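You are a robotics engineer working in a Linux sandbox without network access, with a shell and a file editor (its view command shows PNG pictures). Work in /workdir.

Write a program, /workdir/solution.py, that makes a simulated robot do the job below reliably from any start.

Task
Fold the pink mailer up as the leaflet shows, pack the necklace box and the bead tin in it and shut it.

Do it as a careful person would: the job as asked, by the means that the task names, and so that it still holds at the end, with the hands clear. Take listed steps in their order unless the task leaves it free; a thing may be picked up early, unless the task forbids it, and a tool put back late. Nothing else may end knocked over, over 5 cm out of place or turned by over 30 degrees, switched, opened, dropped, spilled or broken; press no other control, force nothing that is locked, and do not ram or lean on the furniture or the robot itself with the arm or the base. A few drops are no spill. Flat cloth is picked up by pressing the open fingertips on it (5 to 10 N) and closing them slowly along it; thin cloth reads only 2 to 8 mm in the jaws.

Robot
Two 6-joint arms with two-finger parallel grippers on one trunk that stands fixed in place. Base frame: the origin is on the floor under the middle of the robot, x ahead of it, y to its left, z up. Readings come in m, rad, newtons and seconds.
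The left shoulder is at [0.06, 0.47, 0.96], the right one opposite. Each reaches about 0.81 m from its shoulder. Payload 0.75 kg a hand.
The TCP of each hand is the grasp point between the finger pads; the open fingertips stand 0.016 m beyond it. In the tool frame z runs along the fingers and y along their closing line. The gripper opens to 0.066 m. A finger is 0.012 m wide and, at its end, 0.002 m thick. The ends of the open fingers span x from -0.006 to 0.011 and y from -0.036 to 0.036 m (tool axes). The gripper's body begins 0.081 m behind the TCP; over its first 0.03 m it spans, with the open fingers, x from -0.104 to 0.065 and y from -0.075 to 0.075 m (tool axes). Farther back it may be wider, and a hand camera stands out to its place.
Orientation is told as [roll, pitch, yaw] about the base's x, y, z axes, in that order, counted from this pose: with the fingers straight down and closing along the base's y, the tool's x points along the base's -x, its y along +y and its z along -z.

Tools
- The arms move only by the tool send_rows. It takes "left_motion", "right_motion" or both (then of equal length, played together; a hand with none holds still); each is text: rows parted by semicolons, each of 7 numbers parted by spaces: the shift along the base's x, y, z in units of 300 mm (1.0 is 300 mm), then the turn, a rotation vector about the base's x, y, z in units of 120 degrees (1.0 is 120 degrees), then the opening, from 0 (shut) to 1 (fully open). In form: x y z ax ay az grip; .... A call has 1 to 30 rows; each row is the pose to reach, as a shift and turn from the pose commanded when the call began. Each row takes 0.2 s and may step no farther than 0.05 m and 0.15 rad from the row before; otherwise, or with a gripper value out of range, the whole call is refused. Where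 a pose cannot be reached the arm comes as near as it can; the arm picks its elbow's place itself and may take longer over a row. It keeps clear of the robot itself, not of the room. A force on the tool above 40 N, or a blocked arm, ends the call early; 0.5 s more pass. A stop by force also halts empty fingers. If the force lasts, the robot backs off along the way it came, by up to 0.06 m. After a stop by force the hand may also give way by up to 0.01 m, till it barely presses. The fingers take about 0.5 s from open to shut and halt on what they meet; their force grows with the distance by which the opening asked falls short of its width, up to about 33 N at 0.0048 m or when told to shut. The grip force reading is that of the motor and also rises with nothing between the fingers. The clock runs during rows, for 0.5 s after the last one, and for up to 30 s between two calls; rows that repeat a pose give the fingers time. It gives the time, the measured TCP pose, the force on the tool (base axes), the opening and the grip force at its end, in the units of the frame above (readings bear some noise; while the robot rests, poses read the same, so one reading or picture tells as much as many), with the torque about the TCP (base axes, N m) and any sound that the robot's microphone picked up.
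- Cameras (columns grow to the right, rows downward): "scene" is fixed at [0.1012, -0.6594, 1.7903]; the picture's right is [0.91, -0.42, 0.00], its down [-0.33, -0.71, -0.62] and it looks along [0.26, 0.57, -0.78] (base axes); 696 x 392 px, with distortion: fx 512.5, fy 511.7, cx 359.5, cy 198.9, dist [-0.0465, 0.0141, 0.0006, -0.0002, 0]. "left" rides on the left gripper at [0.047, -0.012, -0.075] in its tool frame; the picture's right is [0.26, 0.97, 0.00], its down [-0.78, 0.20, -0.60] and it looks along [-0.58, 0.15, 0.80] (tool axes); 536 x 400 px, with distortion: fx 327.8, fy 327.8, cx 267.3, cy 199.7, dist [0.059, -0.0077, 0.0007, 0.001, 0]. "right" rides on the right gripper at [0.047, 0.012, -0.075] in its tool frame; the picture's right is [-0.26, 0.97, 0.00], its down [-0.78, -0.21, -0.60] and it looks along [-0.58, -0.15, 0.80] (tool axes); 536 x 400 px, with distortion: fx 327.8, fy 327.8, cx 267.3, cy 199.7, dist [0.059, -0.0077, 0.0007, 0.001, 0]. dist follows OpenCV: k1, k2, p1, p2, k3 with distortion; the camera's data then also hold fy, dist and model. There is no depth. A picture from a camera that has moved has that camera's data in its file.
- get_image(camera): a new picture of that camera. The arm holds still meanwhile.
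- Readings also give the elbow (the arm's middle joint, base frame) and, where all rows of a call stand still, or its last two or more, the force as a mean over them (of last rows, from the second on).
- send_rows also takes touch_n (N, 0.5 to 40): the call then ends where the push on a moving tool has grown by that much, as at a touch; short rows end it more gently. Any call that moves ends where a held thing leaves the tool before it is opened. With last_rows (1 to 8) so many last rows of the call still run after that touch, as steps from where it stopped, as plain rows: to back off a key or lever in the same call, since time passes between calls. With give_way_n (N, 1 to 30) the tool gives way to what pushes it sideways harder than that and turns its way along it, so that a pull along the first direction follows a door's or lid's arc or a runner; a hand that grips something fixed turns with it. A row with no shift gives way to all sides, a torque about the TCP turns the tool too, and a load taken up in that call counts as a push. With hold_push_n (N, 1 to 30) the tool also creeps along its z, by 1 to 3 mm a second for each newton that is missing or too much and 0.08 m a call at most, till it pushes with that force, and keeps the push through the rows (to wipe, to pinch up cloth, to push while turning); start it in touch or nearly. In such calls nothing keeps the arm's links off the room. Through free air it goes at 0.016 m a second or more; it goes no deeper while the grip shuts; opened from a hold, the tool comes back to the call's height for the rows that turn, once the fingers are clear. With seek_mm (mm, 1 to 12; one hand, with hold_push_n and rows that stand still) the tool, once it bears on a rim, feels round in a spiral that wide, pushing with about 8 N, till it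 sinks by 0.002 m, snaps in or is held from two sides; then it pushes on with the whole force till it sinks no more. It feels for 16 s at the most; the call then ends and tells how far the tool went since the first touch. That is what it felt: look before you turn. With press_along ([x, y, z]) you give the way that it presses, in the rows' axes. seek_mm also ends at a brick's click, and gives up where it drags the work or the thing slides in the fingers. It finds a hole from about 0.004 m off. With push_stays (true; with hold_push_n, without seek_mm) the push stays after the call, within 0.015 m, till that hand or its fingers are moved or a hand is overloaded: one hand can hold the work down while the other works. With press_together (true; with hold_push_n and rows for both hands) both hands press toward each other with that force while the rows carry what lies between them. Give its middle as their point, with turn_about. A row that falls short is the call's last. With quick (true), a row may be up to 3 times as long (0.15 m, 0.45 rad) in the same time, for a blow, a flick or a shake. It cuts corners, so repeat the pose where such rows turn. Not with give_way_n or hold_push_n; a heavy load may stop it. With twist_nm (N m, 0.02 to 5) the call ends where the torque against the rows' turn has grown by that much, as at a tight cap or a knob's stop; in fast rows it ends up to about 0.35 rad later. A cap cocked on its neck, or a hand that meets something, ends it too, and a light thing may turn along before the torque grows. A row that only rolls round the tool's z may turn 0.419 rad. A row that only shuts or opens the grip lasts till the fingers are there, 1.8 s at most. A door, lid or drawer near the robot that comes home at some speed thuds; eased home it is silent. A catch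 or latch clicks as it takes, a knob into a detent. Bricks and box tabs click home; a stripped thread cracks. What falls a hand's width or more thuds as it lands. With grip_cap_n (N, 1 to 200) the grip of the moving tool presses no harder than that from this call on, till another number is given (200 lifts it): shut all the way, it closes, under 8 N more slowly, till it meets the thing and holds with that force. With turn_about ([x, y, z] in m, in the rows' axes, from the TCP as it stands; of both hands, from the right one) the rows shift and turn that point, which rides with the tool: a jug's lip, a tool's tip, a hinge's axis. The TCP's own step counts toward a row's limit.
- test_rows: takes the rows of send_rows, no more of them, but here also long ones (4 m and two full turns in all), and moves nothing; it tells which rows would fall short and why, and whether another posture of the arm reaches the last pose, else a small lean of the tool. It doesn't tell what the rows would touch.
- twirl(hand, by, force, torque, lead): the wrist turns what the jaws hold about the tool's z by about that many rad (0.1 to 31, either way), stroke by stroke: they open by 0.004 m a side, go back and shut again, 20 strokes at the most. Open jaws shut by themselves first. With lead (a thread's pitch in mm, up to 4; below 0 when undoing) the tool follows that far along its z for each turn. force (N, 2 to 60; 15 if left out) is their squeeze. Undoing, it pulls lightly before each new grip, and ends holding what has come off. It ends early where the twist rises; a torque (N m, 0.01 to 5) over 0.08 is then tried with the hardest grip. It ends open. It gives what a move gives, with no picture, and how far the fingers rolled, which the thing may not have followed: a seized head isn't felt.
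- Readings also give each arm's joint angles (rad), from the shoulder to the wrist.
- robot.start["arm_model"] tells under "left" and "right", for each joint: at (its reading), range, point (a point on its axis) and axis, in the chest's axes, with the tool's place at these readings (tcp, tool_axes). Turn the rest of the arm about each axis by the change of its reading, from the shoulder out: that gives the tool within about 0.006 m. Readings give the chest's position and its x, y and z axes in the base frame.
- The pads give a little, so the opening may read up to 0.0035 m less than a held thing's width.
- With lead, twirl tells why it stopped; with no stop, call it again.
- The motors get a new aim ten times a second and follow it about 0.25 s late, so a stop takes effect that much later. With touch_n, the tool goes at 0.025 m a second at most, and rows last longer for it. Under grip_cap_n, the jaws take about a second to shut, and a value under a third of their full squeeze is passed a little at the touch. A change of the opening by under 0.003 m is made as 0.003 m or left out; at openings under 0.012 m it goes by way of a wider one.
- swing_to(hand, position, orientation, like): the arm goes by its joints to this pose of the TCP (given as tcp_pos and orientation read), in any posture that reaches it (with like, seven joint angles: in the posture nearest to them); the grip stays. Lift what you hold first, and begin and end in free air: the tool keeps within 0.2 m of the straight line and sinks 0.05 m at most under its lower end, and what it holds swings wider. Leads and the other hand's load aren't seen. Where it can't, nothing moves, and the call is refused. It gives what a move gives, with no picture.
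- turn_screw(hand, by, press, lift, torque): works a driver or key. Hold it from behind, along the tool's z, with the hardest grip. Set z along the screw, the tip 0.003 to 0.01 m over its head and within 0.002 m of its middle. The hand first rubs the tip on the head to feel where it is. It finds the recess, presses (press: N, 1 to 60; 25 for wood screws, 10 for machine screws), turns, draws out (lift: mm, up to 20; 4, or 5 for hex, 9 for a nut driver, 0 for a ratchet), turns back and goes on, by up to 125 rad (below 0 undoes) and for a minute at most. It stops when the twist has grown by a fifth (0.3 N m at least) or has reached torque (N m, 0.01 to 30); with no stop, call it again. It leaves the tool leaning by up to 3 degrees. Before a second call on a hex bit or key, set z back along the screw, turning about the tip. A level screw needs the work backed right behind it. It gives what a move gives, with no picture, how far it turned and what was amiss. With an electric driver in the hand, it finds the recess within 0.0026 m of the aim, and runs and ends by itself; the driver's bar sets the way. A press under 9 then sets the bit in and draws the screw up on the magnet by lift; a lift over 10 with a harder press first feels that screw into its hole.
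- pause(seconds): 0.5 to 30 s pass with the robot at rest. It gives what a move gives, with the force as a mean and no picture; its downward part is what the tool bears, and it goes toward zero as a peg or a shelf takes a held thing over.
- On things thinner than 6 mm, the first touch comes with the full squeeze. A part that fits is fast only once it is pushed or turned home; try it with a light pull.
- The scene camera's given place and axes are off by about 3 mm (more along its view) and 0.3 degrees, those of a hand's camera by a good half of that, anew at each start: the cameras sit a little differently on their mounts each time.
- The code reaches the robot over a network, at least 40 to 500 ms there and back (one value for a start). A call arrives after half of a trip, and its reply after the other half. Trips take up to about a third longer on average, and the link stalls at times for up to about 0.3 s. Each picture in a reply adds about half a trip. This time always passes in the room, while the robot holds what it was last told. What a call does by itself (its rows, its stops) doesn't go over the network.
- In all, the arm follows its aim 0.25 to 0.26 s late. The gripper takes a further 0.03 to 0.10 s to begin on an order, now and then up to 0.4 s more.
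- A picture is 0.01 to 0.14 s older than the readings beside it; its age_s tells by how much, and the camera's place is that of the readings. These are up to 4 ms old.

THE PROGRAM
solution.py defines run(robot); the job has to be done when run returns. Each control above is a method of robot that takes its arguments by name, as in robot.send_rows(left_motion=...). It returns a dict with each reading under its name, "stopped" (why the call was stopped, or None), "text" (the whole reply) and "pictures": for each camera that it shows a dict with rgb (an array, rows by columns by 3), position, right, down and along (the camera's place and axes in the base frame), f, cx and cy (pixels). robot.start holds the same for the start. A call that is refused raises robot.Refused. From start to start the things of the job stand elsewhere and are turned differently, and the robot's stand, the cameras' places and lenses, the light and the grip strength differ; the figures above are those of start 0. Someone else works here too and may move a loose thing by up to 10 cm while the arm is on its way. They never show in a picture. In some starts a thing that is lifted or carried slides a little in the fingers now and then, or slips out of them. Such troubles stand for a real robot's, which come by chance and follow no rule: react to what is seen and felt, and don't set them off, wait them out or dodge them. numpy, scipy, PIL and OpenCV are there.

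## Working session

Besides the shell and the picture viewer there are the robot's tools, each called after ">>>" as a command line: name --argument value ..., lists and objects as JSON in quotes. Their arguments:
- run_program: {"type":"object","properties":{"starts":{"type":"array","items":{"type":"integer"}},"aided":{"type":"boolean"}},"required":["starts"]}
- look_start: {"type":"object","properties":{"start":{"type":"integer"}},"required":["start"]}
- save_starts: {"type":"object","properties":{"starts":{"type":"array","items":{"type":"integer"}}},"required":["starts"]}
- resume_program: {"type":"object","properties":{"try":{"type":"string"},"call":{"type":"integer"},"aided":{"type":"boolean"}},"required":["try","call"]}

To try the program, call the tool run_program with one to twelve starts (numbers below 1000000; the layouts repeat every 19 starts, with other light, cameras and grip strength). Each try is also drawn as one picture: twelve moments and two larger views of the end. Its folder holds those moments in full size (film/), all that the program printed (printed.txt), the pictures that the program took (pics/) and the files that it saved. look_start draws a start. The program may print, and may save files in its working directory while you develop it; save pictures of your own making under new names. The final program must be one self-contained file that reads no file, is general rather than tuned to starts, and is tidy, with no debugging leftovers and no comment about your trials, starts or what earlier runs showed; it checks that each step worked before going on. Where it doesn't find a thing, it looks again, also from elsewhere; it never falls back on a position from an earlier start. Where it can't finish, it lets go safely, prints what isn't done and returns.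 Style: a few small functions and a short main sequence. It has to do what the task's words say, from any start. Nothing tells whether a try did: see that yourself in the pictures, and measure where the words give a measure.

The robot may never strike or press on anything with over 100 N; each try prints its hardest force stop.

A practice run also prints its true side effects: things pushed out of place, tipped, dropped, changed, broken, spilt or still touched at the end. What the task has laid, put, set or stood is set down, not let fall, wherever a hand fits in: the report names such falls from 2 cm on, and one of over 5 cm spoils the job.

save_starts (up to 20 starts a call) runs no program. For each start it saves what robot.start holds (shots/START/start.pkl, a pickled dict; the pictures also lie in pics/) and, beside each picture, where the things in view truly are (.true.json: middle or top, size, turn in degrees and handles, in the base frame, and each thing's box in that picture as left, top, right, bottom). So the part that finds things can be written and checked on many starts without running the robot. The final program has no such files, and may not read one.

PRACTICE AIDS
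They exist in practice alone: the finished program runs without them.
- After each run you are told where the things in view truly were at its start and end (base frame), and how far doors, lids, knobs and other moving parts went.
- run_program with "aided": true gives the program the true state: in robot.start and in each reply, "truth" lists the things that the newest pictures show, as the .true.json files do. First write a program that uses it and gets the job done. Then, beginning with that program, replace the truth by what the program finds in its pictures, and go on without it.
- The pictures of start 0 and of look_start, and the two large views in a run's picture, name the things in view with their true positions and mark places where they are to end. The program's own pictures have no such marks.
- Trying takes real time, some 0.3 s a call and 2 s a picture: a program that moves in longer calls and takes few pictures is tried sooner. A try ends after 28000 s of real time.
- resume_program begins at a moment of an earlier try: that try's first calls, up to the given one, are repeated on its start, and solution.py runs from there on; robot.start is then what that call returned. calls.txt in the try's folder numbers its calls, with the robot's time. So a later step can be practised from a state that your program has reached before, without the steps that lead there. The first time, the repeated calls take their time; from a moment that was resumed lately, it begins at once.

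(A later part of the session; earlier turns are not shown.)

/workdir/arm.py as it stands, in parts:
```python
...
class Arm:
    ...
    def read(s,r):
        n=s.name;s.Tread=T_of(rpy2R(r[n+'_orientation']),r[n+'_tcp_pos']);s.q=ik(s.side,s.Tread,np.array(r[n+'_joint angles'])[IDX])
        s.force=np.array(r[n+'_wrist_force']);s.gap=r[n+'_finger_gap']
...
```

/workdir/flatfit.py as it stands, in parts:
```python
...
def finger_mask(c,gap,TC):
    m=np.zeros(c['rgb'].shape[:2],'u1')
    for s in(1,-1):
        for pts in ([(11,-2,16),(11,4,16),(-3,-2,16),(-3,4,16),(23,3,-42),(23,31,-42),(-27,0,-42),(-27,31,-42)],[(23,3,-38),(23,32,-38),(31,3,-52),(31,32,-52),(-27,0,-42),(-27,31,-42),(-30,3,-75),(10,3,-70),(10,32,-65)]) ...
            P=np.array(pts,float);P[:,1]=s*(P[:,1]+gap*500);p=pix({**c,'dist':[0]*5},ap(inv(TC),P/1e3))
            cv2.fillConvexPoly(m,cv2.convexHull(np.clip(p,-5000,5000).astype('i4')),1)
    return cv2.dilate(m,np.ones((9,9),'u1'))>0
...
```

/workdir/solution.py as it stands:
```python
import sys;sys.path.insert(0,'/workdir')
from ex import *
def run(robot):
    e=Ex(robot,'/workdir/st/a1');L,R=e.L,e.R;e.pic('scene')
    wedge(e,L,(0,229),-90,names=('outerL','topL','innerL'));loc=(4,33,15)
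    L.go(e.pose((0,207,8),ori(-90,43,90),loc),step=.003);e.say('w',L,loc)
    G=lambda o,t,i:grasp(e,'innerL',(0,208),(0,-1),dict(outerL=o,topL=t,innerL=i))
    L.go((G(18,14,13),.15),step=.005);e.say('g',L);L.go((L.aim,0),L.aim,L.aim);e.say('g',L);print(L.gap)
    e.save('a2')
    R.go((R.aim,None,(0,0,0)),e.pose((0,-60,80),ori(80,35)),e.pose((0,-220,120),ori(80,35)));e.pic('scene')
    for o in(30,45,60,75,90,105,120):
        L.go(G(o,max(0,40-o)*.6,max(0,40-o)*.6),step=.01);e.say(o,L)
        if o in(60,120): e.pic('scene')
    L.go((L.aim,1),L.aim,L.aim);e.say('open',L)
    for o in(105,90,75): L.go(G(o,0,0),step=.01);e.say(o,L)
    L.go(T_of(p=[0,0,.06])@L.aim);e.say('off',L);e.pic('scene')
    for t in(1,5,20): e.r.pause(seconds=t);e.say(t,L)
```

```bash
cd /workdir && mkdir -p old && mv an*.py res.pkl old/ && cat > core.py <<'E'
import cv2
import numpy as np
from scipy.optimize import least_squares
from scipy.spatial.transform import Rotation

# Lengths are in mm. Joint angles are in rad, all other angles in degrees.
TABLE = 740.0
UP = np.array([0.0, 0.0, 1.0])
DOWN_TOOL = np.diag([-1.0, 1.0, -1.0])


def unit(v):
    return np.asarray(v, float) / np.linalg.norm(v)


def rot(vec):
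    return cv2.Rodrigues(np.asarray(vec, float))[0]


def rotvec(R):
    return Rotation.from_matrix(R).as_rotvec()


def turn(axis, deg):
    return rot(np.radians(deg) * unit(axis))


def frame(R=np.eye(3), p=(0, 0, 0)):
    T = np.eye(4)
    T[:3, :3], T[:3, 3] = R, p
    return T


def inv(T):
    return frame(T[:3, :3].T, -T[:3, :3].T @ T[:3, 3])


def apply(T, P):
    return np.asarray(P, float) @ T[:3, :3].T + T[:3, 3]


def about(point, axis, deg):
    R = turn(axis, deg)
    return frame(R, point - R @ np.asarray(point, float))


def shifted(T, by):
    return frame(p=by) @ T


def blend(A, B, t):
    return frame(rot(t * rotvec(B[:3, :3] @ A[:3, :3].T)) @ A[:3, :3], A[:3, 3] + t * (B[:3, 3] - A[:3, 3]))


def heading(deg):
    return np.array([np.cos(np.radians(deg)), np.sin(np.radians(deg)), 0.0])


def lean(azimuth, tilt, roll=0):
    """Fingers point down, leaning by tilt towards azimuth. At roll 0 they close level, the camera underneath."""
    return turn(UP, azimuth) @ turn((0, 1, 0), -tilt) @ turn(UP, roll) @ DOWN_TOOL


def placed(R, point, local):
    """The tool pose of orientation R that puts its point `local` at `point`."""
    return frame(R, np.asarray(point, float) - R @ np.asarray(local, float))


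# ---------------------------------------------------------------- arms

UPPER_ARM, FOREARM, HAND = np.array([59.6, 0.0, 300.0]), 300.0, 199.8
UPPER_LEN, UPPER_SKEW = np.linalg.norm(UPPER_ARM), np.arctan2(59.6, 300.0)
Q_LOW = np.array([-3.05, -1.81, UPPER_SKEW + 0.15, -3.05, -1.83, -3.05])
Q_HIGH = np.array([3.05, 1.22, 3.1, 3.05, 2.19, 3.05])
STIFFNESS = np.array([80, 280, 220, 60, 40, 12.0]) * 1e3
FRICTION = np.array([0.0035, 0.011, 0.009, 0.003, 0.003, 0.007])
TIP = np.array([4.0, 0.0, 15.0])


def rz(a):
    return np.array([[np.cos(a), -np.sin(a), 0], [np.sin(a), np.cos(a), 0], [0, 0, 1]])


def ry(a):
    return np.array([[np.cos(a), 0, np.sin(a)], [0, 1, 0], [-np.sin(a), 0, np.cos(a)]])


def wrap(a):
    return (a + np.pi) % (2 * np.pi) - np.pi


def shoulder(side):
    return np.array([60.0, 470.0 * side, 960.0])


def forward(side, q):
    A = rz(-side * q[0]) @ ry(q[1])
    B = A @ ry(q[2])
    R = B @ rz(-side * q[3]) @ ry(q[4]) @ rz(-side * q[5])
    return frame(R, shoulder(side) + A @ UPPER_ARM + B[:, 2] * FOREARM + R[:, 2] * HAND)


def joints_for(side, T, near):
    w = T[:3, 3] - T[:3, 2] * HAND - shoulder(side)
    waist = np.arctan2(w[1], w[0])
    bend = np.arccos(np.clip((w @ w - UPPER_LEN ** 2 - FOREARM ** 2) / (2 * UPPER_LEN * FOREARM), -1, 1))
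    lift = np.arctan2(np.hypot(w[0], w[1]), w[2]) - UPPER_SKEW
    lift -= np.arctan2(FOREARM * np.sin(bend), UPPER_LEN + FOREARM * np.cos(bend))
    elbow = bend + UPPER_SKEW
    W = (rz(waist) @ ry(lift + elbow)).T @ T[:3, :3]
    a, b, c = np.arctan2(W[1, 2], W[0, 2]), np.arccos(np.clip(W[2, 2], -1, 1)), np.arctan2(W[2, 1], -W[2, 0])
    ways = [np.array([-side * waist, lift, elbow, -side * wrap(a + f), b * np.cos(f), -side * wrap(c + f)])
            for f in (0, np.pi)]
    return min(ways, key=lambda q: np.abs(q - near).sum())


def slack(q):
    return min((q - Q_LOW).min(), (Q_HIGH - q).min())


def sag(q):
    fore = FOREARM * np.sin(q[1] + q[2])
    return np.array([0, 42e-6 * (UPPER_LEN * np.sin(q[1] + UPPER_SKEW) + fore), 36e-6 * fore, 0, 0, 0])


class Arm:
    """One arm, steered by where its tool truly is: joint offsets, sag and friction are made up for."""

    def __init__(self, robot, name):
        self.robot, self.name, self.side = robot, name, 1 if name == "left" else -1
        self.offset, self.trim, self.drag = np.zeros(6), np.zeros(6), np.zeros(6)
        self.grip, self.push, self.contact = 1.0, np.zeros(3), TIP
        self.take(robot.start)
        self.resync()

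    def take(self, reply):
        R = Rotation.from_euler("xyz", reply[self.name + "_orientation"]).as_matrix() @ DOWN_TOOL
        self.read = frame(R, np.array(reply[self.name + "_tcp_pos"]) * 1e3)
        self.q = joints_for(self.side, self.read, np.delete(reply[self.name + "_joint angles"], 2))
        self.gap = reply[self.name + "_finger_gap"] * 1e3

    def resync(self):
        self.sent, self.aim, self.q_aim = self.read, self.pose(), self.q + self.offset

    def pose(self):
        return forward(self.side, self.q + self.offset)

    def at(self, local=TIP):
        return apply(self.pose(), local)

    def command(self, T, push):
        q = joints_for(self.side, T, self.q_aim)
        self.drag = np.clip(self.drag + (q - self.q_aim) / 0.003, -1, 1)
        self.q_aim = q
        p = apply(T, self.contact)
        J = np.array([apply(forward(self.side, q + 1e-6 * e), self.contact) - p for e in np.eye(6)]) / 1e-6
        load = J @ push / STIFFNESS if push.any() else 0
        return forward(self.side, q - self.offset - sag(q) + self.trim + self.drag * FRICTION + load)

    def steps(self, way, step, swing):
        """Cuts waypoints (pose, or (pose, grip, push)) into rows."""
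        out, A, g0, f0 = [], self.aim, self.grip, self.push
        for w in way:
            B, g, f = (w + (None, None))[:3] if isinstance(w, tuple) else (w, None, None)
            g, f = g0 if g is None else g, f0 if f is None else np.array(f, float)
            n = max(np.linalg.norm(B[:3, 3] - A[:3, 3]) / step, np.linalg.norm(f - f0) / 3,
                    np.degrees(np.linalg.norm(rotvec(B[:3, :3] @ A[:3, :3].T))) / swing)
            n = max(1, int(np.ceil(n - 1e-6)))
            out += [(blend(A, B, k / n), g0 + (g - g0) * k / n, f0 + (f - f0) * k / n) for k in range(1, n + 1)]
            A, g0, f0 = B, g, f
        return out

    def rows(self, steps):
        poses = [self.command(T, push) for T, _, push in steps]
        rows = [[*(T[:3, 3] - self.sent[:3, 3]) / 300, *rotvec(T[:3, :3] @ self.sent[:3, :3].T) / np.radians(120), s[1]]
                for T, s in zip(poses, steps)]
        self.sent = poses[-1]
        self.aim, self.grip, self.push = steps[-1]
        return ";".join(" ".join(f"{x:.5f}" for x in row) for row in rows)

    def go(self, *way, step=30, swing=6, **options):
        steps = self.steps(way, step, swing)
        for i in range(0, len(steps), 24):
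            reply = self.robot.send_rows(**{self.name + "_motion": self.rows(steps[i:i + 24])}, **options)
            self.take(reply)
            if "is now the measured" in reply["text"] or reply["stopped"]:
                self.resync()
                return False
        return True

    def settle(self, times=1):
        for _ in range(times):
            self.trim += 0.8 * np.clip(self.q_aim - self.offset - self.q, -0.03, 0.03)
            self.go(self.aim)

    def swing_to(self, T):
        self.push = np.zeros(3)
        self.sent, self.aim = self.command(T, self.push), T
        angles = Rotation.from_matrix(self.sent[:3, :3] @ DOWN_TOOL).as_euler("xyz")
        self.take(self.robot.swing_to(hand=self.name, position=(self.sent[:3, 3] / 1e3).tolist(), orientation=angles.tolist()))


# ---------------------------------------------------------------- the mailer
# Its frame lies on the table under the middle of the base: u towards the lid, v to the left.

CARD = 2.8


def both_sides(half):
    return half + [(u, -v) for u, v in half[::-1]]


def mirrored(outline, su, sv):
    return [(u * su, v * sv) for u, v in outline]


EAR = [(63.5, 95), (63.5, 152), (106, 152), (121.1, 127), (121.2, 95)]
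WING = [(126, 86.7), (129, 98.6), (134.5, 109), (144.2, 118.8), (158.3, 130.6), (178, 141), (217, 141), (236, 86.7)]
OUTER = [(62.3, 98.4), (62.3, 161.8), (-62.3, 161.8), (-62.3, 98.4)]
TOP = [(58.2, 161.3), (58.2, 168.2), (-58.2, 168.2), (-58.2, 161.3)]
INNER = [(58, 168.2), (55, 229), (44, 229), (43, 231.3), (22, 231.3), (21, 229),
         (-21, 229), (-22, 231.3), (-43, 231.3), (-44, 229), (-55, 229), (-58, 168.2)]
SLOTS = [[(a, s * 88.8), (b, s * 88.8), (b, s * 93.8), (a, s * 93.8)] for s in (1, -1) for a, b in ((20, 45), (-45, -20))]
# name: (parent, a point of the crease, direction away from the crease, outline)
PANELS = {
    "base": (None, (0, 0), (1, 0), both_sides([(61.5, 98.4), (-61.5, 98.4)])),
    "front": ("base", (-61.5, 0), (-1, 0), both_sides([(-61.5, 95), (-124, 95), (-124, 11), (-117, 8), (-113.5, 3)])),
    "back": ("base", (61.5, 0), (1, 0), both_sides([(61.5, 95), (124.3, 95)])),
    "lid": ("back", (124.3, 0), (1, 0), both_sides([(124.3, 86.7), (244, 86.7)])),
    "tuck": ("lid", (244, 0), (1, 0), both_sides([(244, 83), (281, 82), (291, 79), (298, 72), (301, 62)])),
}
for _s, _n in ((1, "L"), (-1, "R")):
    PANELS["fear" + _n] = ("front", (0, 95 * _s), (0, _s), mirrored(EAR, -1, _s))
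    PANELS["bear" + _n] = ("back", (0, 95 * _s), (0, _s), mirrored(EAR, 1, _s))
    PANELS["outer" + _n] = ("base", (0, 98.4 * _s), (0, _s), mirrored(OUTER, 1, _s))
    PANELS["top" + _n] = ("outer" + _n, (0, 161.3 * _s), (0, _s), mirrored(TOP, 1, _s))
    PANELS["inner" + _n] = ("top" + _n, (0, 168.2 * _s), (0, _s), mirrored(INNER, 1, _s))
    PANELS["wing" + _n] = ("lid", (0, 86.7 * _s), (0, _s), mirrored(WING, 1, _s))


def panel_frames(angles):
    """For each panel, the motion from the flat blank to its folded place."""
    F = {}
    for name, (parent, crease, out, _) in PANELS.items():
        fold = about(np.array([*crease, CARD / 2]), (out[1], -out[0], 0), angles.get(name, 0.0))
        F[name] = F[parent] @ fold if parent else np.eye(4)
    return F


def camera_pose(pic):
    u, _, vt = np.linalg.svd(np.array([pic["right"], pic["down"], pic["along"]]).T)
    return frame(u @ vt, np.array(pic["position"]) * 1e3)


def project(pic, X):
    z = np.maximum(X[..., 2], 1.0)
    x, y = X[..., 0] / z, X[..., 1] / z
    k1, k2, p1, p2, k3 = pic["dist"]
    r2 = np.minimum(x * x + y * y, 2)
    d = 1 + r2 * (k1 + r2 * (k2 + r2 * k3))
    return np.stack([pic["f"] * (x * d + 2 * p1 * x * y + p2 * (r2 + 2 * x * x)) + pic["cx"],
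                     pic["fy"] * (y * d + p1 * (r2 + 2 * y * y) + 2 * p2 * x * y) + pic["cy"]], -1)
E
cat > lab.py <<'E'
"""Development helpers: truth-driven world, clearance warnings, saved states."""
from core import *
import pickle,dev,flatfit,card
np.set_printoptions(precision=1,suppress=True,linewidth=200)
SHORT={'back wall':'back','front wall':'front','lid':'lid','tuck flap':'tuck'}
for a,b in(('left','L'),('right','R')): SHORT.update({a+' back ear':'bear'+b,a+' front ear':'fear'+b,a+' outer wall':'outer'+b,a+' wall top':'top'+b,a+' inner wall':'inner'+b,a+' lid wing':'wing'+b})
def boxes(side): return {'rail':(-35,22,-75,75,-105,-81),'d405':(-105,-30,-23,23,-140,-90),'cam':(30,65,-14-12*side,14-12*side,-100,-68),'motor':(-30,30,-35,35,-220,-100)}
def boxpts(b): return np.stack(np.meshgrid(*[np.linspace(b[2*i],b[2*i+1],2+int((b[2*i+1]-b[2*i])/15)) for i in range(3)]),-1).reshape(-1,3)
def boxdist(b,P):
    d=np.maximum(np.array(b[::2])-P,P-np.array(b[1::2]));return (np.linalg.norm(np.maximum(d,0),axis=1)+np.minimum(d.max(1),0)).min()
def panelpts(n):
    P=np.array(PANELS[n][3],float);G=np.stack(np.meshgrid(np.arange(P[:,0].min(),P[:,0].max(),12),np.arange(P[:,1].min(),P[:,1].max(),12)),-1).reshape(-1,2)
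    G=np.array([g for g in G if cv2.pointPolygonTest(P.astype('f4'),tuple(map(float,g)),False)>=0]+[a+t*(b-a) for a,b in zip(P,np.roll(P,-1,0)) for t in np.linspace(0,1,6)]);return np.c_[G,np.full(len(G),1.4)]
PP={n:panelpts(n) for n in PANELS}
def clearance(side,T,M,ang,other=None,lim=8):
    out={};F=panel_frames(ang);Ti=inv(T)
    for k,b in boxes(side).items():
        P=apply(T,boxpts(b));out[k+'-table']=P[:,2].min()-TABLE;out[k+'-platform']=boxdist((-500,200,-700,700,740,830),P)
        for n in PANELS: out[k+'-'+n]=boxdist(b,apply(Ti@M@F[n],PP[n]))
        if other is not None:
            for k2,b2 in boxes(-side).items(): out[k+'-other '+k2]=boxdist(b2,apply(inv(other),P))
    return {k:round(v) for k,v in out.items() if v<lim}
class Rec(dev.Rec):
    def __getattr__(s,name):
        f=super().__getattr__(name)
        def call(**kw):
            r=f(**kw)
            ex=[l[:140] for l in r.get('text','').split('\n') if l and not l.startswith(('time','left_','right_','chest','left joints','right joints','stops so','truth'))]
            if ex and name!='get_image': print('!!',s.n,ex)
            return r
        return call
class Lab:
    def __init__(s,robot,state=None):
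        s.r=Rec(robot);s.L=Arm(s.r,'left');s.R=Arm(s.r,'right');s.ang={};s.things={}
        if state:
            d=pickle.load(open('/workdir/st/'+state,'rb'));s.r.n=d['n'];s.ang=d['ang'];s.M=d['M'];s.tilt=0
            for a in(s.L,s.R): a.__dict__.update(d[a.name])
            s.pic('scene');s.upd()
        else:
            s.upd()
            for a in(s.L,s.R): a.mount=inv(a.read)@camera_pose(robot.start['pictures'][a.name])
    def save(s,name):
        pickle.dump(dict(n=s.r.n,ang=s.ang,M=s.M,**{a.name:{k:v for k,v in a.__dict__.items() if k!='robot'} for a in(s.L,s.R)}),open('/workdir/st/'+name,'wb'));print('saved',name,'call',s.r.n)
    def upd(s):
        s.seen=[]
        for t in s.r.last.get('truth',[]):
            n=t['name'][12:];s.things[t['name']]=t
            if t['name']=='pink mailer': s.M=frame(turn(UP,t['yaw']+90),[t['centre'][0]*1e3,t['centre'][1]*1e3,TABLE]);s.tilt=t['tilt']
            elif n in SHORT: s.ang[SHORT[n]]=t['now'];s.seen.append(SHORT[n])
    def pose(s,p,R,loc=TIP): return s.M@placed(R,p,loc)
    def where(s,a,loc=None): return apply(inv(s.M),a.at(a.contact if loc is None else loc))
    def say(s,tag,a,names=None,loc=None):
        s.upd();err=a.at(a.contact)-apply(a.aim,a.contact)
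        A=' '.join(f'{k}:{s.ang[k]:.0f}'+('' if k in s.seen else '?') for k in (names.split() if names else [k for k in s.ang if abs(s.ang[k])>1.5]) if k in s.ang)
        c=clearance(a.side,a.pose(),s.M,s.ang,(s.R if a is s.L else s.L).pose(),4)
        print(tag,f'#{s.r.n}',s.where(a,loc),'e',(s.M[:3,:3].T@err).round(),f'M{s.M[0,3]:.0f},{s.M[1,3]:.0f},{np.degrees(np.arctan2(s.M[1,0],s.M[0,0])):.0f},{s.tilt}',A,c or '')
    def pic(s,*cams):
        for c in cams: r=s.r.get_image(camera=c)
        return r['pictures'][c]
    def calib(s,a,poses):
        obs=[];m=lambda T:frame(T[:3,:3],T[:3,3]/1e3);mm=lambda T:frame(T[:3,:3],T[:3,3]*1e3)
        for i,T in enumerate(poses):
            a.go(T);c=s.pic(a.name);M=shifted(s.M,(0,0,1.4));q=joints_for(a.side,camera_pose(c)@inv(a.mount),a.q)
            CM,info=flatfit.fit(c,m(inv(forward(a.side,q+a.offset)@a.mount)@M),flatfit.finger_mask(c,a.gap/1e3,m(a.mount)))
            if info and info['n']>80: obs.append((q,M@inv(mm(CM))@inv(a.mount)))
            def f(x): return np.concatenate([np.r_[T[:3,3]-forward(a.side,q+x)[:3,3],rotvec(T[:3,:3]@forward(a.side,q+x)[:3,:3].T)*170] for q,T in obs]+[x/[.02,.01,.02,.05,.05,.05]])
            r=least_squares(f,a.offset);a.q_aim=a.q_aim+r.x-a.offset;a.offset=r.x;a.aim=forward(a.side,a.q_aim)
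        print('cal',a.name,len(obs),np.degrees(a.offset),np.abs(r.fun[:-6]).max().round(1))
    def grasp(s,panel,uv,d,ang,flip=1,depth=TIP):
        "tool pose with the fingertips at flat point uv of the panel, pointing along flat direction d"
        z=unit([*d,0.]);y=-UP*flip
        return s.M@panel_frames({**s.ang,**ang})[panel]@placed(np.array([np.cross(y,z),y,z]).T,[*uv,CARD/2],depth)
E
cat runs/004_start10/solution.py runs/005_start10/solution.py | head -50
```

```text
import sys;sys.path.insert(0,'/workdir')
from ex import *
def run(robot):
    e=Ex(robot);L,R=e.L,e.R
    e.calib(R,[e.pose((0,-200,170),ori(60,10)),e.pose((20,-120,120),ori(75,25)),e.pose((0,-170,110),ori(90,20))])
    R.go(e.pose((0,-250,200),ori(60,10)))
    e.calib(L,[e.pose((0,190,170),ori(-60,10)),e.pose((0,200,110),ori(-90,20)),e.pose((0,170,130),ori(-20,10))])
    e.pic('scene')
    e.save('a0')
    R.go((e.pose((0,-30,60),ori(80,35)),0));R.go(e.pose((0,-30,20),ori(80,35)));e.say('R',R)
    for z in(10,5,0,-5,-10,-15): R.go(e.pose((0,-30,z),ori(80,35)));e.say(z,R)
    O=ori(-90,40,90);loc=(4,33,15)
    L.go(e.pose((0,245,30),O,loc));e.say('L',L,loc);L.settle();e.say('L',L,loc)
    for z in(10,5,0,-4): L.go(e.pose((0,245,z),O,loc));e.say(z,L,loc)
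    e.save('a1');e.pic('left','scene')
    for v in(235,230,226,222,218): L.go(e.pose((0,v,-4),O,loc),step=.004);e.say(v,L,loc)
    e.pic('left','scene')
    for v,z in((218,2),(218,8),(216,14),(212,20),(200,30)): L.go(e.pose((0,v,z),O,loc),step=.004);e.say(v,L,loc)
    e.pic('left','scene')
import sys;sys.path.insert(0,'/workdir')
from ex import *
def run(robot):
    e=Ex(robot,'/workdir/st/a0');L,R=e.L,e.R
    R.go((e.pose((0,-30,60),ori(80,35)),.7));R.go(e.pose((0,-30,12),ori(80,35)));R.settle();e.say('R',R)
    for F in(0,4,8,12): R.go((e.pose((0,-30,3),ori(80,35)),None,(0,0,-F)));e.say(F,R)
    O=ori(-90,15,90);loc=(4,33,15);L.loc=np.array(loc)/1e3
    L.go(e.pose((0,237,20),O,loc));L.go(e.pose((0,237,8),O,loc));L.settle();e.say('L',L,loc)
    for F in(0,2,4): L.go((e.pose((0,237,0),O,loc),None,(0,0,-F)));e.say(F,L,loc)
    e.save('a1');e.pic('left','scene')
    for g in(.85,.7,.55,.4): L.go((L.aim,g),L.aim);e.say(g,L,(4,33*g,15))
    e.pic('left','scene');loc=(4,33*.4,15)
    for v,z in((216,12),(212,20),(200,30),(190,45)): L.go((e.pose((0,v,z),O,loc),None,(0,0,0)),step=.004);e.say(v,L,loc)
    e.pic('left','scene')
```

```bash
cd /workdir && cat > solution.py <<'E'
import sys;sys.path.insert(0,'/workdir')
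from lab import *
def hold(e,a,p,R,F=10):
    a.contact=TIP;a.go((e.pose((*p,50),R),.8,(0,0,0)));a.go(e.pose((*p,10),R));a.settle()
    a.go((e.pose((*p,3),R),None,(0,0,-F)),step=3);e.say('hold',a)
def pry(e,a,panel,uv,tilt,flip,top,F=4,zc=0.6):
    _,h,d,_=PANELS[panel];d=np.array([*d,0.]);az=np.degrees(np.arctan2(-d[1],-d[0]));O=lean(az,tilt,90*flip);a.contact=loc=np.array((4,33*flip,15.))
    P=lambda s,z:e.pose(np.r_[uv,z]+d*s,O,loc);w=-e.M[:3,:3]@d
    a.go((P(12,25),1,(0,0,0)));a.go(P(6,5),step=6);a.settle();e.say('over',a,panel)
    a.go((P(5,0),1,-1*UP),step=3);e.say('down',a,panel)
    a.go((P(0,0),1,F*w),step=2);e.say('push',a,panel);p0=apply(inv(e.M),a.at(loc))
    for t in top:
        Fr=panel_frames({panel:t})[panel];a.go((e.pose(apply(Fr,np.r_[uv,zc]),O,loc),1,-F*e.M[:3,:3]@Fr[:3,:3]@d),step=4);e.say(t,a,panel+' '+PANELS[panel][0])
    a.go((shifted(a.aim,-w*25),1,(0,0,0)),step=5);e.say('off',a,panel)
def run(robot):
    e=Lab(robot);L,R=e.L,e.R
    e.calib(R,[e.pose((0,-200,170),lean(60,10)),e.pose((20,-120,120),lean(75,25)),e.pose((0,-170,110),lean(90,20))])
    e.calib(L,[e.pose((0,190,170),lean(-60,10)),e.pose((0,200,110),lean(-90,20)),e.pose((0,170,130),lean(-20,10))])
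    hold(e,R,(0,-135),lean(90,20))
    e.pic('scene');e.save('b0')
    pry(e,L,'bearL',(85,152),40,1,(4,10,20,30,40,50,60));e.pic('scene')
    L.go(shifted(L.aim,(0,0,60)))
    pry(e,L,'wingL',(198,141),25,1,(4,10,20,30,40,50,60));e.pic('scene')
E
```

```text
(no output)
```

>>> run_program --starts '[10]' --aided true

```text
start 10: the program ran to its end; ended at 68 s after 46 calls; force stops 0; side effects: order box right side is still touched; picture: runs/011_start10/film.png
truly, at the start (base frame, m): pink mailer middle [0.315, 0.112, 0.741], turned -89.0 degrees; necklace box middle [0.33, -0.316, 0.758], turned 129.0 degrees; pink mailer inside top [0.319, 0.112, 0.743], turned -89.0 degrees; bead tin middle [0.415, -0.257, 0.757], turned -55.0 degrees; pink mailer front wall middle [0.222, 0.11, 0.741], turned to 0.0 degrees (shut 90.0, open 0.0); pink mailer right outer wall middle [0.317, -0.018, 0.741], turned to 0.0 degrees (shut 90.0, open 0.0); pink mailer right front ear middle [0.226, -0.012, 0.741], turned to -0.0 degrees (shut 90.0, open 0.0); pink mailer right wall top middle [0.318, -0.052, 0.741], turned to 0.0 degrees (shut 90.0, open 0.0); pink mailer right inner wall middle [0.319, -0.087, 0.741], turned to 0.0 degrees (shut 90.0, open 0.0); pink mailer back wall middle [0.408, 0.114, 0.741], turned to -0.0 degrees (shut 90.0, open 0.0); pink mailer right back ear middle [0.409, -0.008, 0.741], turned to 0.0 degrees (shut 90.0, open 0.0); blue bead board middle [0.362, -0.294, 0.744], turned 125.0 degrees; pink mailer left front ear middle [0.22, 0.233, 0.741], turned to -0.0 degrees (shut 90.0, open 0.0); pink mailer left outer wall middle [0.312, 0.242, 0.741], turned to 0.0 degrees (shut 90.0, open 0.0); pink mailer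 left back ear middle [0.404, 0.237, 0.741], turned to 0.0 degrees (shut 90.0, open 0.0); pink mailer left wall top middle [0.311, 0.277, 0.741], turned to 0.0 degrees (shut 90.0, open 0.0)
truly, at the end (base frame, m): pink mailer middle [0.323, 0.114, 0.742], turned -92.0 degrees; necklace box middle [0.33, -0.316, 0.758], turned 129.0 degrees; pink mailer inside top [0.327, 0.113, 0.743], turned -92.0 degrees; bead tin middle [0.415, -0.257, 0.757], turned -55.0 degrees; pink mailer right outer wall middle [0.318, -0.016, 0.741], turned to -0.0 degrees (shut 90.0, open 0.0); pink mailer right wall top middle [0.317, -0.051, 0.741], turned to 0.2 degrees (shut 90.0, open 0.0); pink mailer right inner wall middle [0.316, -0.085, 0.742], turned to -0.0 degrees (shut 90.0, open 0.0); pink mailer left lid wing middle [0.512, 0.217, 0.745], turned to 8.8 degrees (shut 90.0, open 0.0); pink mailer right front ear middle [0.227, -0.005, 0.742], turned to 1.1 degrees (shut 90.0, open 0.0); pink mailer right back ear middle [0.41, -0.012, 0.742], turned to 1.1 degrees (shut 90.0, open 0.0); pink mailer left back ear middle [0.419, 0.233, 0.742], turned to -0.0 degrees (shut 90.0, open 0.0); pink mailer lid middle [0.507, 0.107, 0.742], turned to -0.0 degrees (shut 90.0, open 0.0); pink mailer tuck flap middle [0.595, 0.104, 0.742], turned to -0.0 degrees (shut 90.0, open 0.0); pink mailer front wall middle [0.23, 0.117, 0.742], turned to -0.0 degrees (shut 90.0, open 0.0); pink mailer back wall middle [0.416, 0.11, 0.742], turned to 0.0 degrees (shut 90.0, open 0.0); pink mailer right lid wing middle [0.504, -0.004, 0.742], turned to 1.3 degrees (shut 90.0, open 0.0)
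truly, parts that move: pink mailer front wall turns from 90 (shut) to 0 (open) degrees: 0 at the start, 0 to 0 on the way, -0 at the end; pink mailer right outer wall turns from 90 (shut) to 0 (open) degrees: 0 at the start, 0 to 5.4 on the way, -0 at the end; pink mailer right front ear turns from 90 (shut) to 0 (open) degrees: -0 at the start, -0 to 5.1 on the way, 1.1 at the end; pink mailer right wall top turns from 90 (shut) to 0 (open) degrees: 0 at the start, 0 to 0.2 on the way, 0.2 at the end; pink mailer right inner wall turns from 90 (shut) to 0 (open) degrees: 0 at the start, 0 to 0 on the way, -0 at the end; pink mailer back wall turns from 90 (shut) to 0 (open) degrees: -0 at the start, -0 to 1.2 on the way, 0 at the end; pink mailer right back ear turns from 90 (shut) to 0 (open) degrees: 0 at the start, 0 to 5 on the way, 1.1 at the end; pink mailer left front ear turns from 90 (shut) to 0 (open) degrees: -0 at the start, -0 to -0 on the way, -0 at the end
cal right 3 [-1.2  0.1 -0.1  2.4  1.   2.5] 0.8
cal left 3 [-1.6  0.5 -0.1  2.8  0.4  3.7] 1.8
hold #16 [  -2.3 -137.9    2.9] e [-2. -3. -0.] M315,112,1,0  
saved b0 call 17
over #20 [ 84.8 157.5   6.6] e [-0. -1.  2.] M315,112,1,0 bearL:-0 
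down #21 [ 84.4 157.3   1. ] e [-1.  0.  1.] M315,112,1,0 bearL:-0 
push #22 [ 85.3 154.1   2. ] e [0. 2. 2.] M315,112,1,0 bearL:-0 
4 #23 [ 80.1 142.5   8.2] e [-5. -9.  4.] M315,112,1,0 bearL:-0 back:0 
10 #24 [ 81.3 142.5  13.4] e [-4. -9.  3.] M315,112,1,0 bearL:-0 back:0 
20 #25 [ 80.  142.   21.6] e [-5. -7.  1.] M315,112,1,0 bearL:-0 back:0 
30 #26 [ 81.5 138.7  32. ] e [-4. -6.  3.] M315,112,1,0 bearL:-0 back:0 
40 #27 [ 80.  133.7  38.3] e [-5. -5.  1.] M315,112,1,0 bearL:-0 back:0 
50 #28 [ 81.5 129.1  44.2] e [-4. -3. -0.] M315,112,1,0 bearL:-0 back:0 
60 #29 [ 81.5 121.4  49.3] e [-3. -3. -1.] M315,112,1,0 bearL:-0 back:0 
off #30 [ 83.8 147.6  51.7] e [-1. -2.  1.] M315,112,1,0 bearL:-0 
over #35 [199.5 145.2   4.8] e [ 1. -2. -0.] M315,112,1,0 wingL:-0 
down #36 [198.7 145.7  -0.5] e [ 1. -0. -1.] M315,112,1,0 wingL:-0 
push #37 [199.3 143.5  -0.1] e [ 2.  3. -0.] M316,113,1,0 wingL:0 
4 #38 [199.4 143.    1.8] e [ 1.  2. -3.] M316,113,1,0 wingL:2 lid:-0 
10 #39 [199.4 142.8   6.7] e [ 1.  2. -3.] M316,113,1,1 wingL:4 lid:0 
20 #40 [199.5 143.2  15.7] e [ 1.  4. -3.] M316,112,1,2 wingL:6 lid:0 
30 #41 [199.7 142.2  22.2] e [ 2.  8. -6.] M316,112,1,3 wingL:8 lid:0 
40 #42 [197.2 143.8  28.9] e [ 3. 12. -7.] M317,112,0,4 wingL:11 lid:0 
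50 #43 [198.3 140.4  38.1] e [ 5. 16. -4.] M320,113,-1,5 wingL:14 lid:0 
60 #44 [192.  120.6  43.9] e [-1.  4. -4.] M323,114,-2,0 wingL:9 lid:-0 
off #45 [189.1 139.6  44.5] e [-3. -2. -3.] M323,114,-2,0 wingL:9
```

```bash
cd /workdir && cat > solution.py <<'E'
import sys;sys.path.insert(0,'/workdir')
from lab import *
def hold(e,a,p,R,F=10):
    a.contact=TIP;a.go((e.pose((*p,50),R),.8,(0,0,0)));a.go(e.pose((*p,10),R));a.settle()
    a.go((e.pose((*p,3),R),None,(0,0,-F)),step=3);e.say('hold',a)
def pry(e,a,panel,uv,tilt,flip,top,F=4,zc=0):
    _,h,d,_=PANELS[panel];d=np.array([*d,0.]);az=np.degrees(np.arctan2(-d[1],-d[0]));O=lean(az,tilt,90*flip);a.contact=loc=np.array((4,33*flip,15.))
    P=lambda s,z:e.pose(np.r_[uv,z]+d*s,O,loc);w=-e.M[:3,:3]@d
    a.go((P(12,25),1,(0,0,0)));a.go(P(6,5),step=6);a.settle()
    a.go((P(6,0),1,-3*UP),step=3);e.say('down',a,panel)
    a.go((P(0,0),1,F*w-2*UP),step=2);e.say('push',a,panel);p0=apply(inv(e.M),a.at(loc))
    for t in top:
        Fr=panel_frames({panel:t})[panel];a.go((e.pose(apply(Fr,np.r_[uv,zc]),O,loc),1,-F*e.M[:3,:3]@Fr[:3,:3]@d),step=4);e.say(t,a,panel+' '+PANELS[panel][0])
    a.go((shifted(a.aim,-w*15),1,(0,0,0)),step=5);e.say('off',a,panel)
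def run(robot):
    e=Lab(robot,'b0');L,R=e.L,e.R
    R.go((shifted(R.aim,(0,0,30)),None,(0,0,0)));hold(e,R,(20,-20),lean(80,35))
    pry(e,L,'bearL',(85,152),25,1,(8,20));e.pic('scene');e.save('b1')
    if e.ang['bearL']<5: return
    def at(t,tilt): return e.pose(apply(panel_frames({'bearL':t})['bearL'],(85,140,0)),lean(-90,tilt,90),L.contact)
    L.go(e.pose((85,162,2),lean(-90,45,90),L.contact),step=5);L.go(at(3,45),step=4)
    t0=5
    for t in(30,45,60,90,120,150):
        L.go(*[at(x,45) for x in np.linspace(t0,t,6)],step=6);L.go(L.aim);e.upd();a=e.ang['bearL'];b=e.ang['back']
        t0=t*.35;L.go(*[at(x,45) for x in np.linspace(t,t0,6)],step=6);e.upd();a2=e.ang['bearL'];e.r.pause(seconds=5);e.upd()
        print(t,'bent',a,'back',b,'rest',a2,e.ang['bearL'],'finger at',t0,'bearL' in e.seen)
    e.pic('scene')
E
```

```text
(no output)
```

>>> resume_program --try "011_start10" --call 17 --aided true

```text
start 10: the program ran to its end; ended at 46 s after 15 calls; force stops 0; side effects: order box is still touched; picture: runs/012_start10/film.png
truly, at the start (base frame, m): pink mailer middle [0.315, 0.112, 0.741], turned -89.0 degrees; necklace box middle [0.33, -0.316, 0.758], turned 129.0 degrees; pink mailer inside top [0.319, 0.112, 0.743], turned -89.0 degrees; bead tin middle [0.415, -0.257, 0.757], turned -55.0 degrees; pink mailer front wall middle [0.222, 0.11, 0.741], turned to 0.0 degrees (shut 90.0, open 0.0); pink mailer right outer wall middle [0.317, -0.018, 0.741], turned to 0.0 degrees (shut 90.0, open 0.0); pink mailer right front ear middle [0.226, -0.012, 0.741], turned to -0.0 degrees (shut 90.0, open 0.0); pink mailer right wall top middle [0.318, -0.052, 0.741], turned to 0.0 degrees (shut 90.0, open 0.0); pink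 mailer right inner wall middle [0.319, -0.087, 0.741], turned to 0.0 degrees (shut 90.0, open 0.0); pink mailer back wall middle [0.408, 0.114, 0.741], turned to -0.0 degrees (shut 90.0, open 0.0); pink mailer right back ear middle [0.409, -0.008, 0.741], turned to 0.0 degrees (shut 90.0, open 0.0); blue bead board middle [0.362, -0.294, 0.744], turned 125.0 degrees; pink mailer left front ear middle [0.22, 0.233, 0.741], turned to -0.0 degrees (shut 90.0, open 0.0); pink mailer left outer wall middle [0.312, 0.242, 0.741], turned to 0.0 degrees (shut 90.0, open 0.0); pink mailer left back ear middle [0.404, 0.237, 0.741], turned to 0.0 degrees (shut 90.0, open 0.0); pink mailer left wall top middle [0.311, 0.277, 0.741], turned to 0.0 degrees (shut 90.0, open 0.0)
truly, at the end (base frame, m): pink mailer middle [0.314, 0.111, 0.741], turned -89.0 degrees; necklace box middle [0.33, -0.316, 0.758], turned 129.0 degrees; pink mailer inside top [0.318, 0.111, 0.743], turned -89.0 degrees; bead tin middle [0.415, -0.257, 0.757], turned -55.0 degrees; pink mailer left back ear middle [0.403, 0.235, 0.741], turned to 0.0 degrees (shut 90.0, open 0.0); pink mailer back wall middle [0.407, 0.113, 0.741], turned to 0.0 degrees (shut 90.0, open 0.0); pink mailer left outer wall middle [0.311, 0.241, 0.742], turned to 0.0 degrees (shut 90.0, open 0.0); pink mailer left wall top middle [0.311, 0.275, 0.742], turned to -0.0 degrees (shut 90.0, open 0.0); pink mailer right outer wall middle [0.316, -0.019, 0.742], turned to 0.0 degrees (shut 90.0, open 0.0); pink mailer front wall middle [0.221, 0.109, 0.742], turned to 0.0 degrees (shut 90.0, open 0.0); pink mailer left lid wing middle [0.497, 0.225, 0.742], turned to 0.0 degrees (shut 90.0, open 0.0); pink mailer left inner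 wall middle [0.31, 0.31, 0.742], turned to -0.0 degrees (shut 90.0, open 0.0); pink mailer right back ear middle [0.408, -0.01, 0.742], turned to 0.0 degrees (shut 90.0, open 0.0); pink mailer right wall top middle [0.317, -0.054, 0.742], turned to 0.1 degrees (shut 90.0, open 0.0); pink mailer right front ear middle [0.225, -0.014, 0.742], turned to 0.0 degrees (shut 90.0, open 0.0); pink mailer lid middle [0.498, 0.114, 0.741], turned to -0.0 degrees (shut 90.0, open 0.0)
truly, parts that move: pink mailer front wall turns from 90 (shut) to 0 (open) degrees: 0 at the start, 0 to 0 on the way, 0 at the end; pink mailer right outer wall turns from 90 (shut) to 0 (open) degrees: 0 at the start, 0 to 0 on the way, 0 at the end; pink mailer right front ear turns from 90 (shut) to 0 (open) degrees: -0 at the start, -0 to -0 on the way, 0 at the end; pink mailer right wall top turns from 90 (shut) to 0 (open) degrees: 0 at the start, 0 to 0.1 on the way, 0.1 at the end; pink mailer right inner wall turns from 90 (shut) to 0 (open) degrees: 0 at the start, 0 to 0 on the way, -0 at the end; pink mailer back wall turns from 90 (shut) to 0 (open) degrees: -0 at the start, -0 to -0 on the way, 0 at the end; pink mailer right back ear turns from 90 (shut) to 0 (open) degrees: 0 at the start, 0 to 0 on the way, 0 at the end; pink mailer left front ear turns from 90 (shut) to 0 (open) degrees: -0 at the start, -0 to -0 on the way, 0 at the end
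hold #23 [ 20.  -20.4   3.3] e [-1. -1.  0.] M314,111,1,0  
down #27 [ 85.6 158.3   1.4] e [1. 0. 1.] M314,111,1,0 bearL:0 
push #28 [ 80.2 146.4   1.6] e [-5. -6.  2.] M314,111,1,0 bearL:-0 
8 #29 [ 81.  142.1  11.7] e [ -4. -10.   4.] M314,111,1,0 bearL:-0 back:0 
20 #30 [ 81.7 141.7  22. ] e [-3. -7.  2.] M314,111,1,0 bearL:0 back:0 
off #31 [ 83.8 162.4  22.2] e [-1. -2.  3.] M314,111,1,0 bearL:0 
saved b1 call 32
```

```bash
cd /workdir && python3 - <<'E'
s=open('solution.py').read()
s=s.replace("""    a.go((P(6,0),1,-3*UP),step=3);e.say('down',a,panel)
    a.go((P(0,0),1,F*w-2*UP),step=2);e.say('push',a,panel);p0=apply(inv(e.M),a.at(loc))
""","""    for z in(0,-2,-4,-6): a.go(P(6,z),step=3);e.say(('down',z),a,panel)
    z0=e.where(a)[2];zc+=z0;e.pic(a.name)
    a.go(P(6,z0),step=3);e.say('ease',a,panel)
    for x in(3,0,-3,-6): a.go(P(x,z0-1),step=2);e.say(('push',x),a,panel)
    e.pic(a.name)
""")
s=s.replace("O,loc),1,-F*e.M[:3,:3]@Fr[:3,:3]@d),step=4)","O,loc),1),step=4)").replace("np.r_[uv,zc])","np.r_[uv,zc]-6*d)")
open('solution.py','w').write(s)
E
```

```text
(no output)
```

>>> resume_program --try "011_start10" --call 17 --aided true

```text
start 10: the program ran to its end; ended at 56 s after 24 calls; force stops 0; side effects: order box is still touched; picture: runs/013_start10/film.png
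truly, at the start (base frame, m): pink mailer middle [0.315, 0.112, 0.741], turned -89.0 degrees; necklace box middle [0.33, -0.316, 0.758], turned 129.0 degrees; pink mailer inside top [0.319, 0.112, 0.743], turned -89.0 degrees; bead tin middle [0.415, -0.257, 0.757], turned -55.0 degrees; pink mailer front wall middle [0.222, 0.11, 0.741], turned to 0.0 degrees (shut 90.0, open 0.0); pink mailer right outer wall middle [0.317, -0.018, 0.741], turned to 0.0 degrees (shut 90.0, open 0.0); pink mailer right front ear middle [0.226, -0.012, 0.741], turned to -0.0 degrees (shut 90.0, open 0.0); pink mailer right wall top middle [0.318, -0.052, 0.741], turned to 0.0 degrees (shut 90.0, open 0.0); pink mailer right inner wall middle [0.319, -0.087, 0.741], turned to 0.0 degrees (shut 90.0, open 0.0); pink mailer back wall middle [0.408, 0.114, 0.741], turned to -0.0 degrees (shut 90.0, open 0.0); pink mailer right back ear middle [0.409, -0.008, 0.741], turned to 0.0 degrees (shut 90.0, open 0.0); blue bead board middle [0.362, -0.294, 0.744], turned 125.0 degrees; pink mailer left front ear middle [0.22, 0.233, 0.741], turned to -0.0 degrees (shut 90.0, open 0.0); pink mailer left outer wall middle [0.312, 0.242, 0.741], turned to 0.0 degrees (shut 90.0, open 0.0); pink mailer left back ear middle [0.404, 0.237, 0.741], turned to 0.0 degrees (shut 90.0, open 0.0); pink mailer left wall top middle [0.311, 0.277, 0.741], turned to 0.0 degrees (shut 90.0, open 0.0)
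truly, at the end (base frame, m): pink mailer middle [0.314, 0.111, 0.741], turned -89.0 degrees; necklace box middle [0.33, -0.316, 0.758], turned 129.0 degrees; pink mailer inside top [0.318, 0.111, 0.743], turned -89.0 degrees; bead tin middle [0.415, -0.257, 0.757], turned -55.0 degrees; pink mailer left back ear middle [0.404, 0.234, 0.742], turned to 0.1 degrees (shut 90.0, open 0.0); pink mailer back wall middle [0.407, 0.112, 0.742], turned to 0.0 degrees (shut 90.0, open 0.0); pink mailer left outer wall middle [0.313, 0.241, 0.742], turned to 0.0 degrees (shut 90.0, open 0.0); pink mailer left wall top middle [0.312, 0.276, 0.742], turned to -0.0 degrees (shut 90.0, open 0.0); pink mailer right outer wall middle [0.316, -0.019, 0.742], turned to 0.0 degrees (shut 90.0, open 0.0); pink mailer front wall middle [0.222, 0.11, 0.742], turned to 0.0 degrees (shut 90.0, open 0.0); pink mailer left lid wing middle [0.498, 0.224, 0.742], turned to 0.0 degrees (shut 90.0, open 0.0); pink mailer left inner wall middle [0.312, 0.31, 0.742], turned to -0.0 degrees (shut 90.0, open 0.0); pink mailer right back ear middle [0.408, -0.01, 0.742], turned to 0.0 degrees (shut 90.0, open 0.0); pink mailer right wall top middle [0.316, -0.054, 0.742], turned to 0.1 degrees (shut 90.0, open 0.0); pink mailer right front ear middle [0.224, -0.013, 0.742], turned to 0.0 degrees (shut 90.0, open 0.0); pink mailer lid middle [0.499, 0.113, 0.742], turned to -0.0 degrees (shut 90.0, open 0.0)
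truly, parts that move: pink mailer front wall turns from 90 (shut) to 0 (open) degrees: 0 at the start, 0 to 0 on the way, 0 at the end; pink mailer right outer wall turns from 90 (shut) to 0 (open) degrees: 0 at the start, 0 to 0 on the way, 0 at the end; pink mailer right front ear turns from 90 (shut) to 0 (open) degrees: -0 at the start, -0 to -0 on the way, 0 at the end; pink mailer right wall top turns from 90 (shut) to 0 (open) degrees: 0 at the start, 0 to 0.1 on the way, 0.1 at the end; pink mailer right inner wall turns from 90 (shut) to 0 (open) degrees: 0 at the start, 0 to 0 on the way, -0 at the end; pink mailer back wall turns from 90 (shut) to 0 (open) degrees: -0 at the start, -0 to -0 on the way, 0 at the end; pink mailer right back ear turns from 90 (shut) to 0 (open) degrees: 0 at the start, 0 to 0 on the way, 0 at the end; pink mailer left front ear turns from 90 (shut) to 0 (open) degrees: -0 at the start, -0 to -0 on the way, 0 at the end
hold #23 [ 18.9 -20.3   3.2] e [-2. -1.  0.] M314,111,1,0  
('down', 0) #27 [ 85.3 157.4   2.9] e [ 0. -1.  3.] M314,111,1,0 bearL:0 
('down', -2) #28 [ 85.6 157.2   0.8] e [ 1. -1.  3.] M314,111,1,0 bearL:0 
('down', -4) #29 [ 85.5 157.4  -1.3] e [ 1. -1.  3.] M314,111,1,0 bearL:0 
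('down', -6) #30 [ 85.7 157.2  -1.7] e [ 1. -1.  4.] M314,111,1,0 bearL:0 
ease #32 [ 85.6 156.4   1.4] e [ 1. -2.  3.] M314,111,1,0 bearL:0 
('push', 3) #33 [ 84.5 154.6   0.7] e [-0. -0.  3.] M314,111,1,0 bearL:-0 
('push', 0) #34 [ 84.7 154.6   0.6] e [-0.  3.  3.] M314,111,1,0 bearL:-0 
('push', -3) #35 [ 84.8 154.5   0.4] e [-0.  6.  3.] M314,111,1,0 bearL:-0 
('push', -6) #36 [ 85.8 154.2   0.6] e [1. 8. 3.] M314,111,1,0 bearL:-0 
8 #38 [ 84.2 144.5   6.6] e [-1. -1.  1.] M314,111,1,0 bearL:0 back:0 
20 #39 [ 84.  143.1  17. ] e [-1. -1.  1.] M314,111,1,0 bearL:0 back:0 
off #40 [ 82.5 156.5  16.7] e [-2. -2.  1.] M314,111,1,0 bearL:0 
saved b1 call 41
```

```bash
cd /workdir && cp solution.py old/pry1.py && cat > solution.py <<'E'
import sys;sys.path.insert(0,'/workdir')
from lab import *
def run(robot):
    e=Lab(robot);L,R=e.L,e.R;out={}
    L.go(e.pose((85,160,60),lean(-90,25,90)));R.go(e.pose((0,-230,80),lean(90,25)))
    q0={a:joints_for(a.side,a.sent,a.q) for a in(L,R)}
    seq=list(np.arange(0,.0401,.005))+list(np.arange(.036,-.0401,-.004))+list(np.arange(-.036,.0201,.004))+[.02,.02,-.04,-.04,.04,.04,0,0,.1,.1,-.1,-.1]
    for x in seq:
        kw={}
        for a in(L,R):
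            T=forward(a.side,q0[a]+x*np.array([1,-1,-1,1,1,1])*(1 if abs(x)<.05 else .6));n=1+int(np.linalg.norm(T[:3,3]-a.sent[:3,3])>25)*5
            kw[a.name+'_motion']=[' '.join(f'{v:.6f}' for v in [*(B[:3,3]-a.sent[:3,3])/300,*rotvec(B[:3,:3]@a.sent[:3,:3].T)/np.radians(120),1]) for B in [blend(a.sent,T,k/6) for k in range(1,7)]];a.sent=T
        r=e.r.send_rows(**{k:';'.join(v) for k,v in kw.items()})
        for a in(L,R): a.take(r);qc=joints_for(a.side,a.sent,a.q);out.setdefault(a.name,[]).append(np.r_[x,qc-q0[a],a.q-qc-sag(qc),r[a.name+'_wrist_force']])
    pickle.dump(out,open('id.pkl','wb'))
E
```

```text
(no output)
```

>>> run_program --starts '[10]' --aided true

```text
start 10: the program ran to its end; ended at 125 s after 58 calls; force stops 0; side effects: none; picture: runs/014_start10/film.png
truly, at the start (base frame, m): pink mailer middle [0.315, 0.112, 0.741], turned -89.0 degrees; necklace box middle [0.33, -0.316, 0.758], turned 129.0 degrees; pink mailer inside top [0.319, 0.112, 0.743], turned -89.0 degrees; bead tin middle [0.415, -0.257, 0.757], turned -55.0 degrees; pink mailer front wall middle [0.222, 0.11, 0.741], turned to 0.0 degrees (shut 90.0, open 0.0); pink mailer right outer wall middle [0.317, -0.018, 0.741], turned to 0.0 degrees (shut 90.0, open 0.0); pink mailer right front ear middle [0.226, -0.012, 0.741], turned to -0.0 degrees (shut 90.0, open 0.0); pink mailer right wall top middle [0.318, -0.052, 0.741], turned to 0.0 degrees (shut 90.0, open 0.0); pink mailer right inner wall middle [0.319, -0.087, 0.741], turned to 0.0 degrees (shut 90.0, open 0.0); pink mailer back wall middle [0.408, 0.114, 0.741], turned to -0.0 degrees (shut 90.0, open 0.0); pink mailer right back ear middle [0.409, -0.008, 0.741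], turned to 0.0 degrees (shut 90.0, open 0.0); blue bead board middle [0.362, -0.294, 0.744], turned 125.0 degrees; pink mailer left front ear middle [0.22, 0.233, 0.741], turned to -0.0 degrees (shut 90.0, open 0.0); pink mailer left outer wall middle [0.312, 0.242, 0.741], turned to 0.0 degrees (shut 90.0, open 0.0); pink mailer left back ear middle [0.404, 0.237, 0.741], turned to 0.0 degrees (shut 90.0, open 0.0); pink mailer left wall top middle [0.311, 0.277, 0.741], turned to 0.0 degrees (shut 90.0, open 0.0)
truly, at the end (base frame, m): pink mailer middle [0.315, 0.112, 0.741], turned -89.0 degrees; necklace box middle [0.33, -0.316, 0.758], turned 129.0 degrees; pink mailer inside top [0.319, 0.112, 0.743], turned -89.0 degrees; bead tin middle [0.415, -0.257, 0.757], turned -55.0 degrees; pink mailer left inner wall middle [0.31, 0.311, 0.741], turned to 0.0 degrees (shut 90.0, open 0.0); pink mailer left back ear middle [0.404, 0.237, 0.741], turned to 0.0 degrees (shut 90.0, open 0.0); pink mailer right inner wall middle [0.319, -0.087, 0.741], turned to 0.0 degrees (shut 90.0, open 0.0); pink mailer left wall top middle [0.311, 0.277, 0.741], turned to 0.0 degrees (shut 90.0, open 0.0); pink mailer left outer wall middle [0.312, 0.242, 0.741], turned to 0.0 degrees (shut 90.0, open 0.0); pink mailer right wall top middle [0.318, -0.052, 0.741], turned to 0.0 degrees (shut 90.0, open 0.0); blue bead board middle [0.362, -0.294, 0.744], turned 125.0 degrees; pink mailer left lid wing middle [0.498, 0.227, 0.741], turned to 0.0 degrees (shut 90.0, open 0.0); pink mailer right outer wall middle [0.317, -0.018, 0.741], turned to 0.0 degrees (shut 90.0, open 0.0); pink mailer right back ear middle [0.409, -0.008, 0.741], turned to 0.0 degrees (shut 90.0, open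 0.0); pink mailer right front ear middle [0.226, -0.012, 0.741], turned to -0.0 degrees (shut 90.0, open 0.0); pink mailer left front ear middle [0.22, 0.233, 0.741], turned to -0.0 degrees (shut 90.0, open 0.0)
truly, parts that move: pink mailer front wall turns from 90 (shut) to 0 (open) degrees: 0 at the start, 0 to 0 on the way, 0 at the end; pink mailer right outer wall turns from 90 (shut) to 0 (open) degrees: 0 at the start, 0 to 0 on the way, 0 at the end; pink mailer right front ear turns from 90 (shut) to 0 (open) degrees: -0 at the start, -0 to -0 on the way, -0 at the end; pink mailer right wall top turns from 90 (shut) to 0 (open) degrees: 0 at the start, 0 to 0 on the way, 0 at the end; pink mailer right inner wall turns from 90 (shut) to 0 (open) degrees: 0 at the start, 0 to 0 on the way, 0 at the end; pink mailer back wall turns from 90 (shut) to 0 (open) degrees: -0 at the start, -0 to -0 on the way, -0 at the end; pink mailer right back ear turns from 90 (shut) to 0 (open) degrees: 0 at the start, 0 to 0 on the way, 0 at the end; pink mailer left front ear turns from 90 (shut) to 0 (open) degrees: -0 at the start, -0 to -0 on the way, -0 at the end
```

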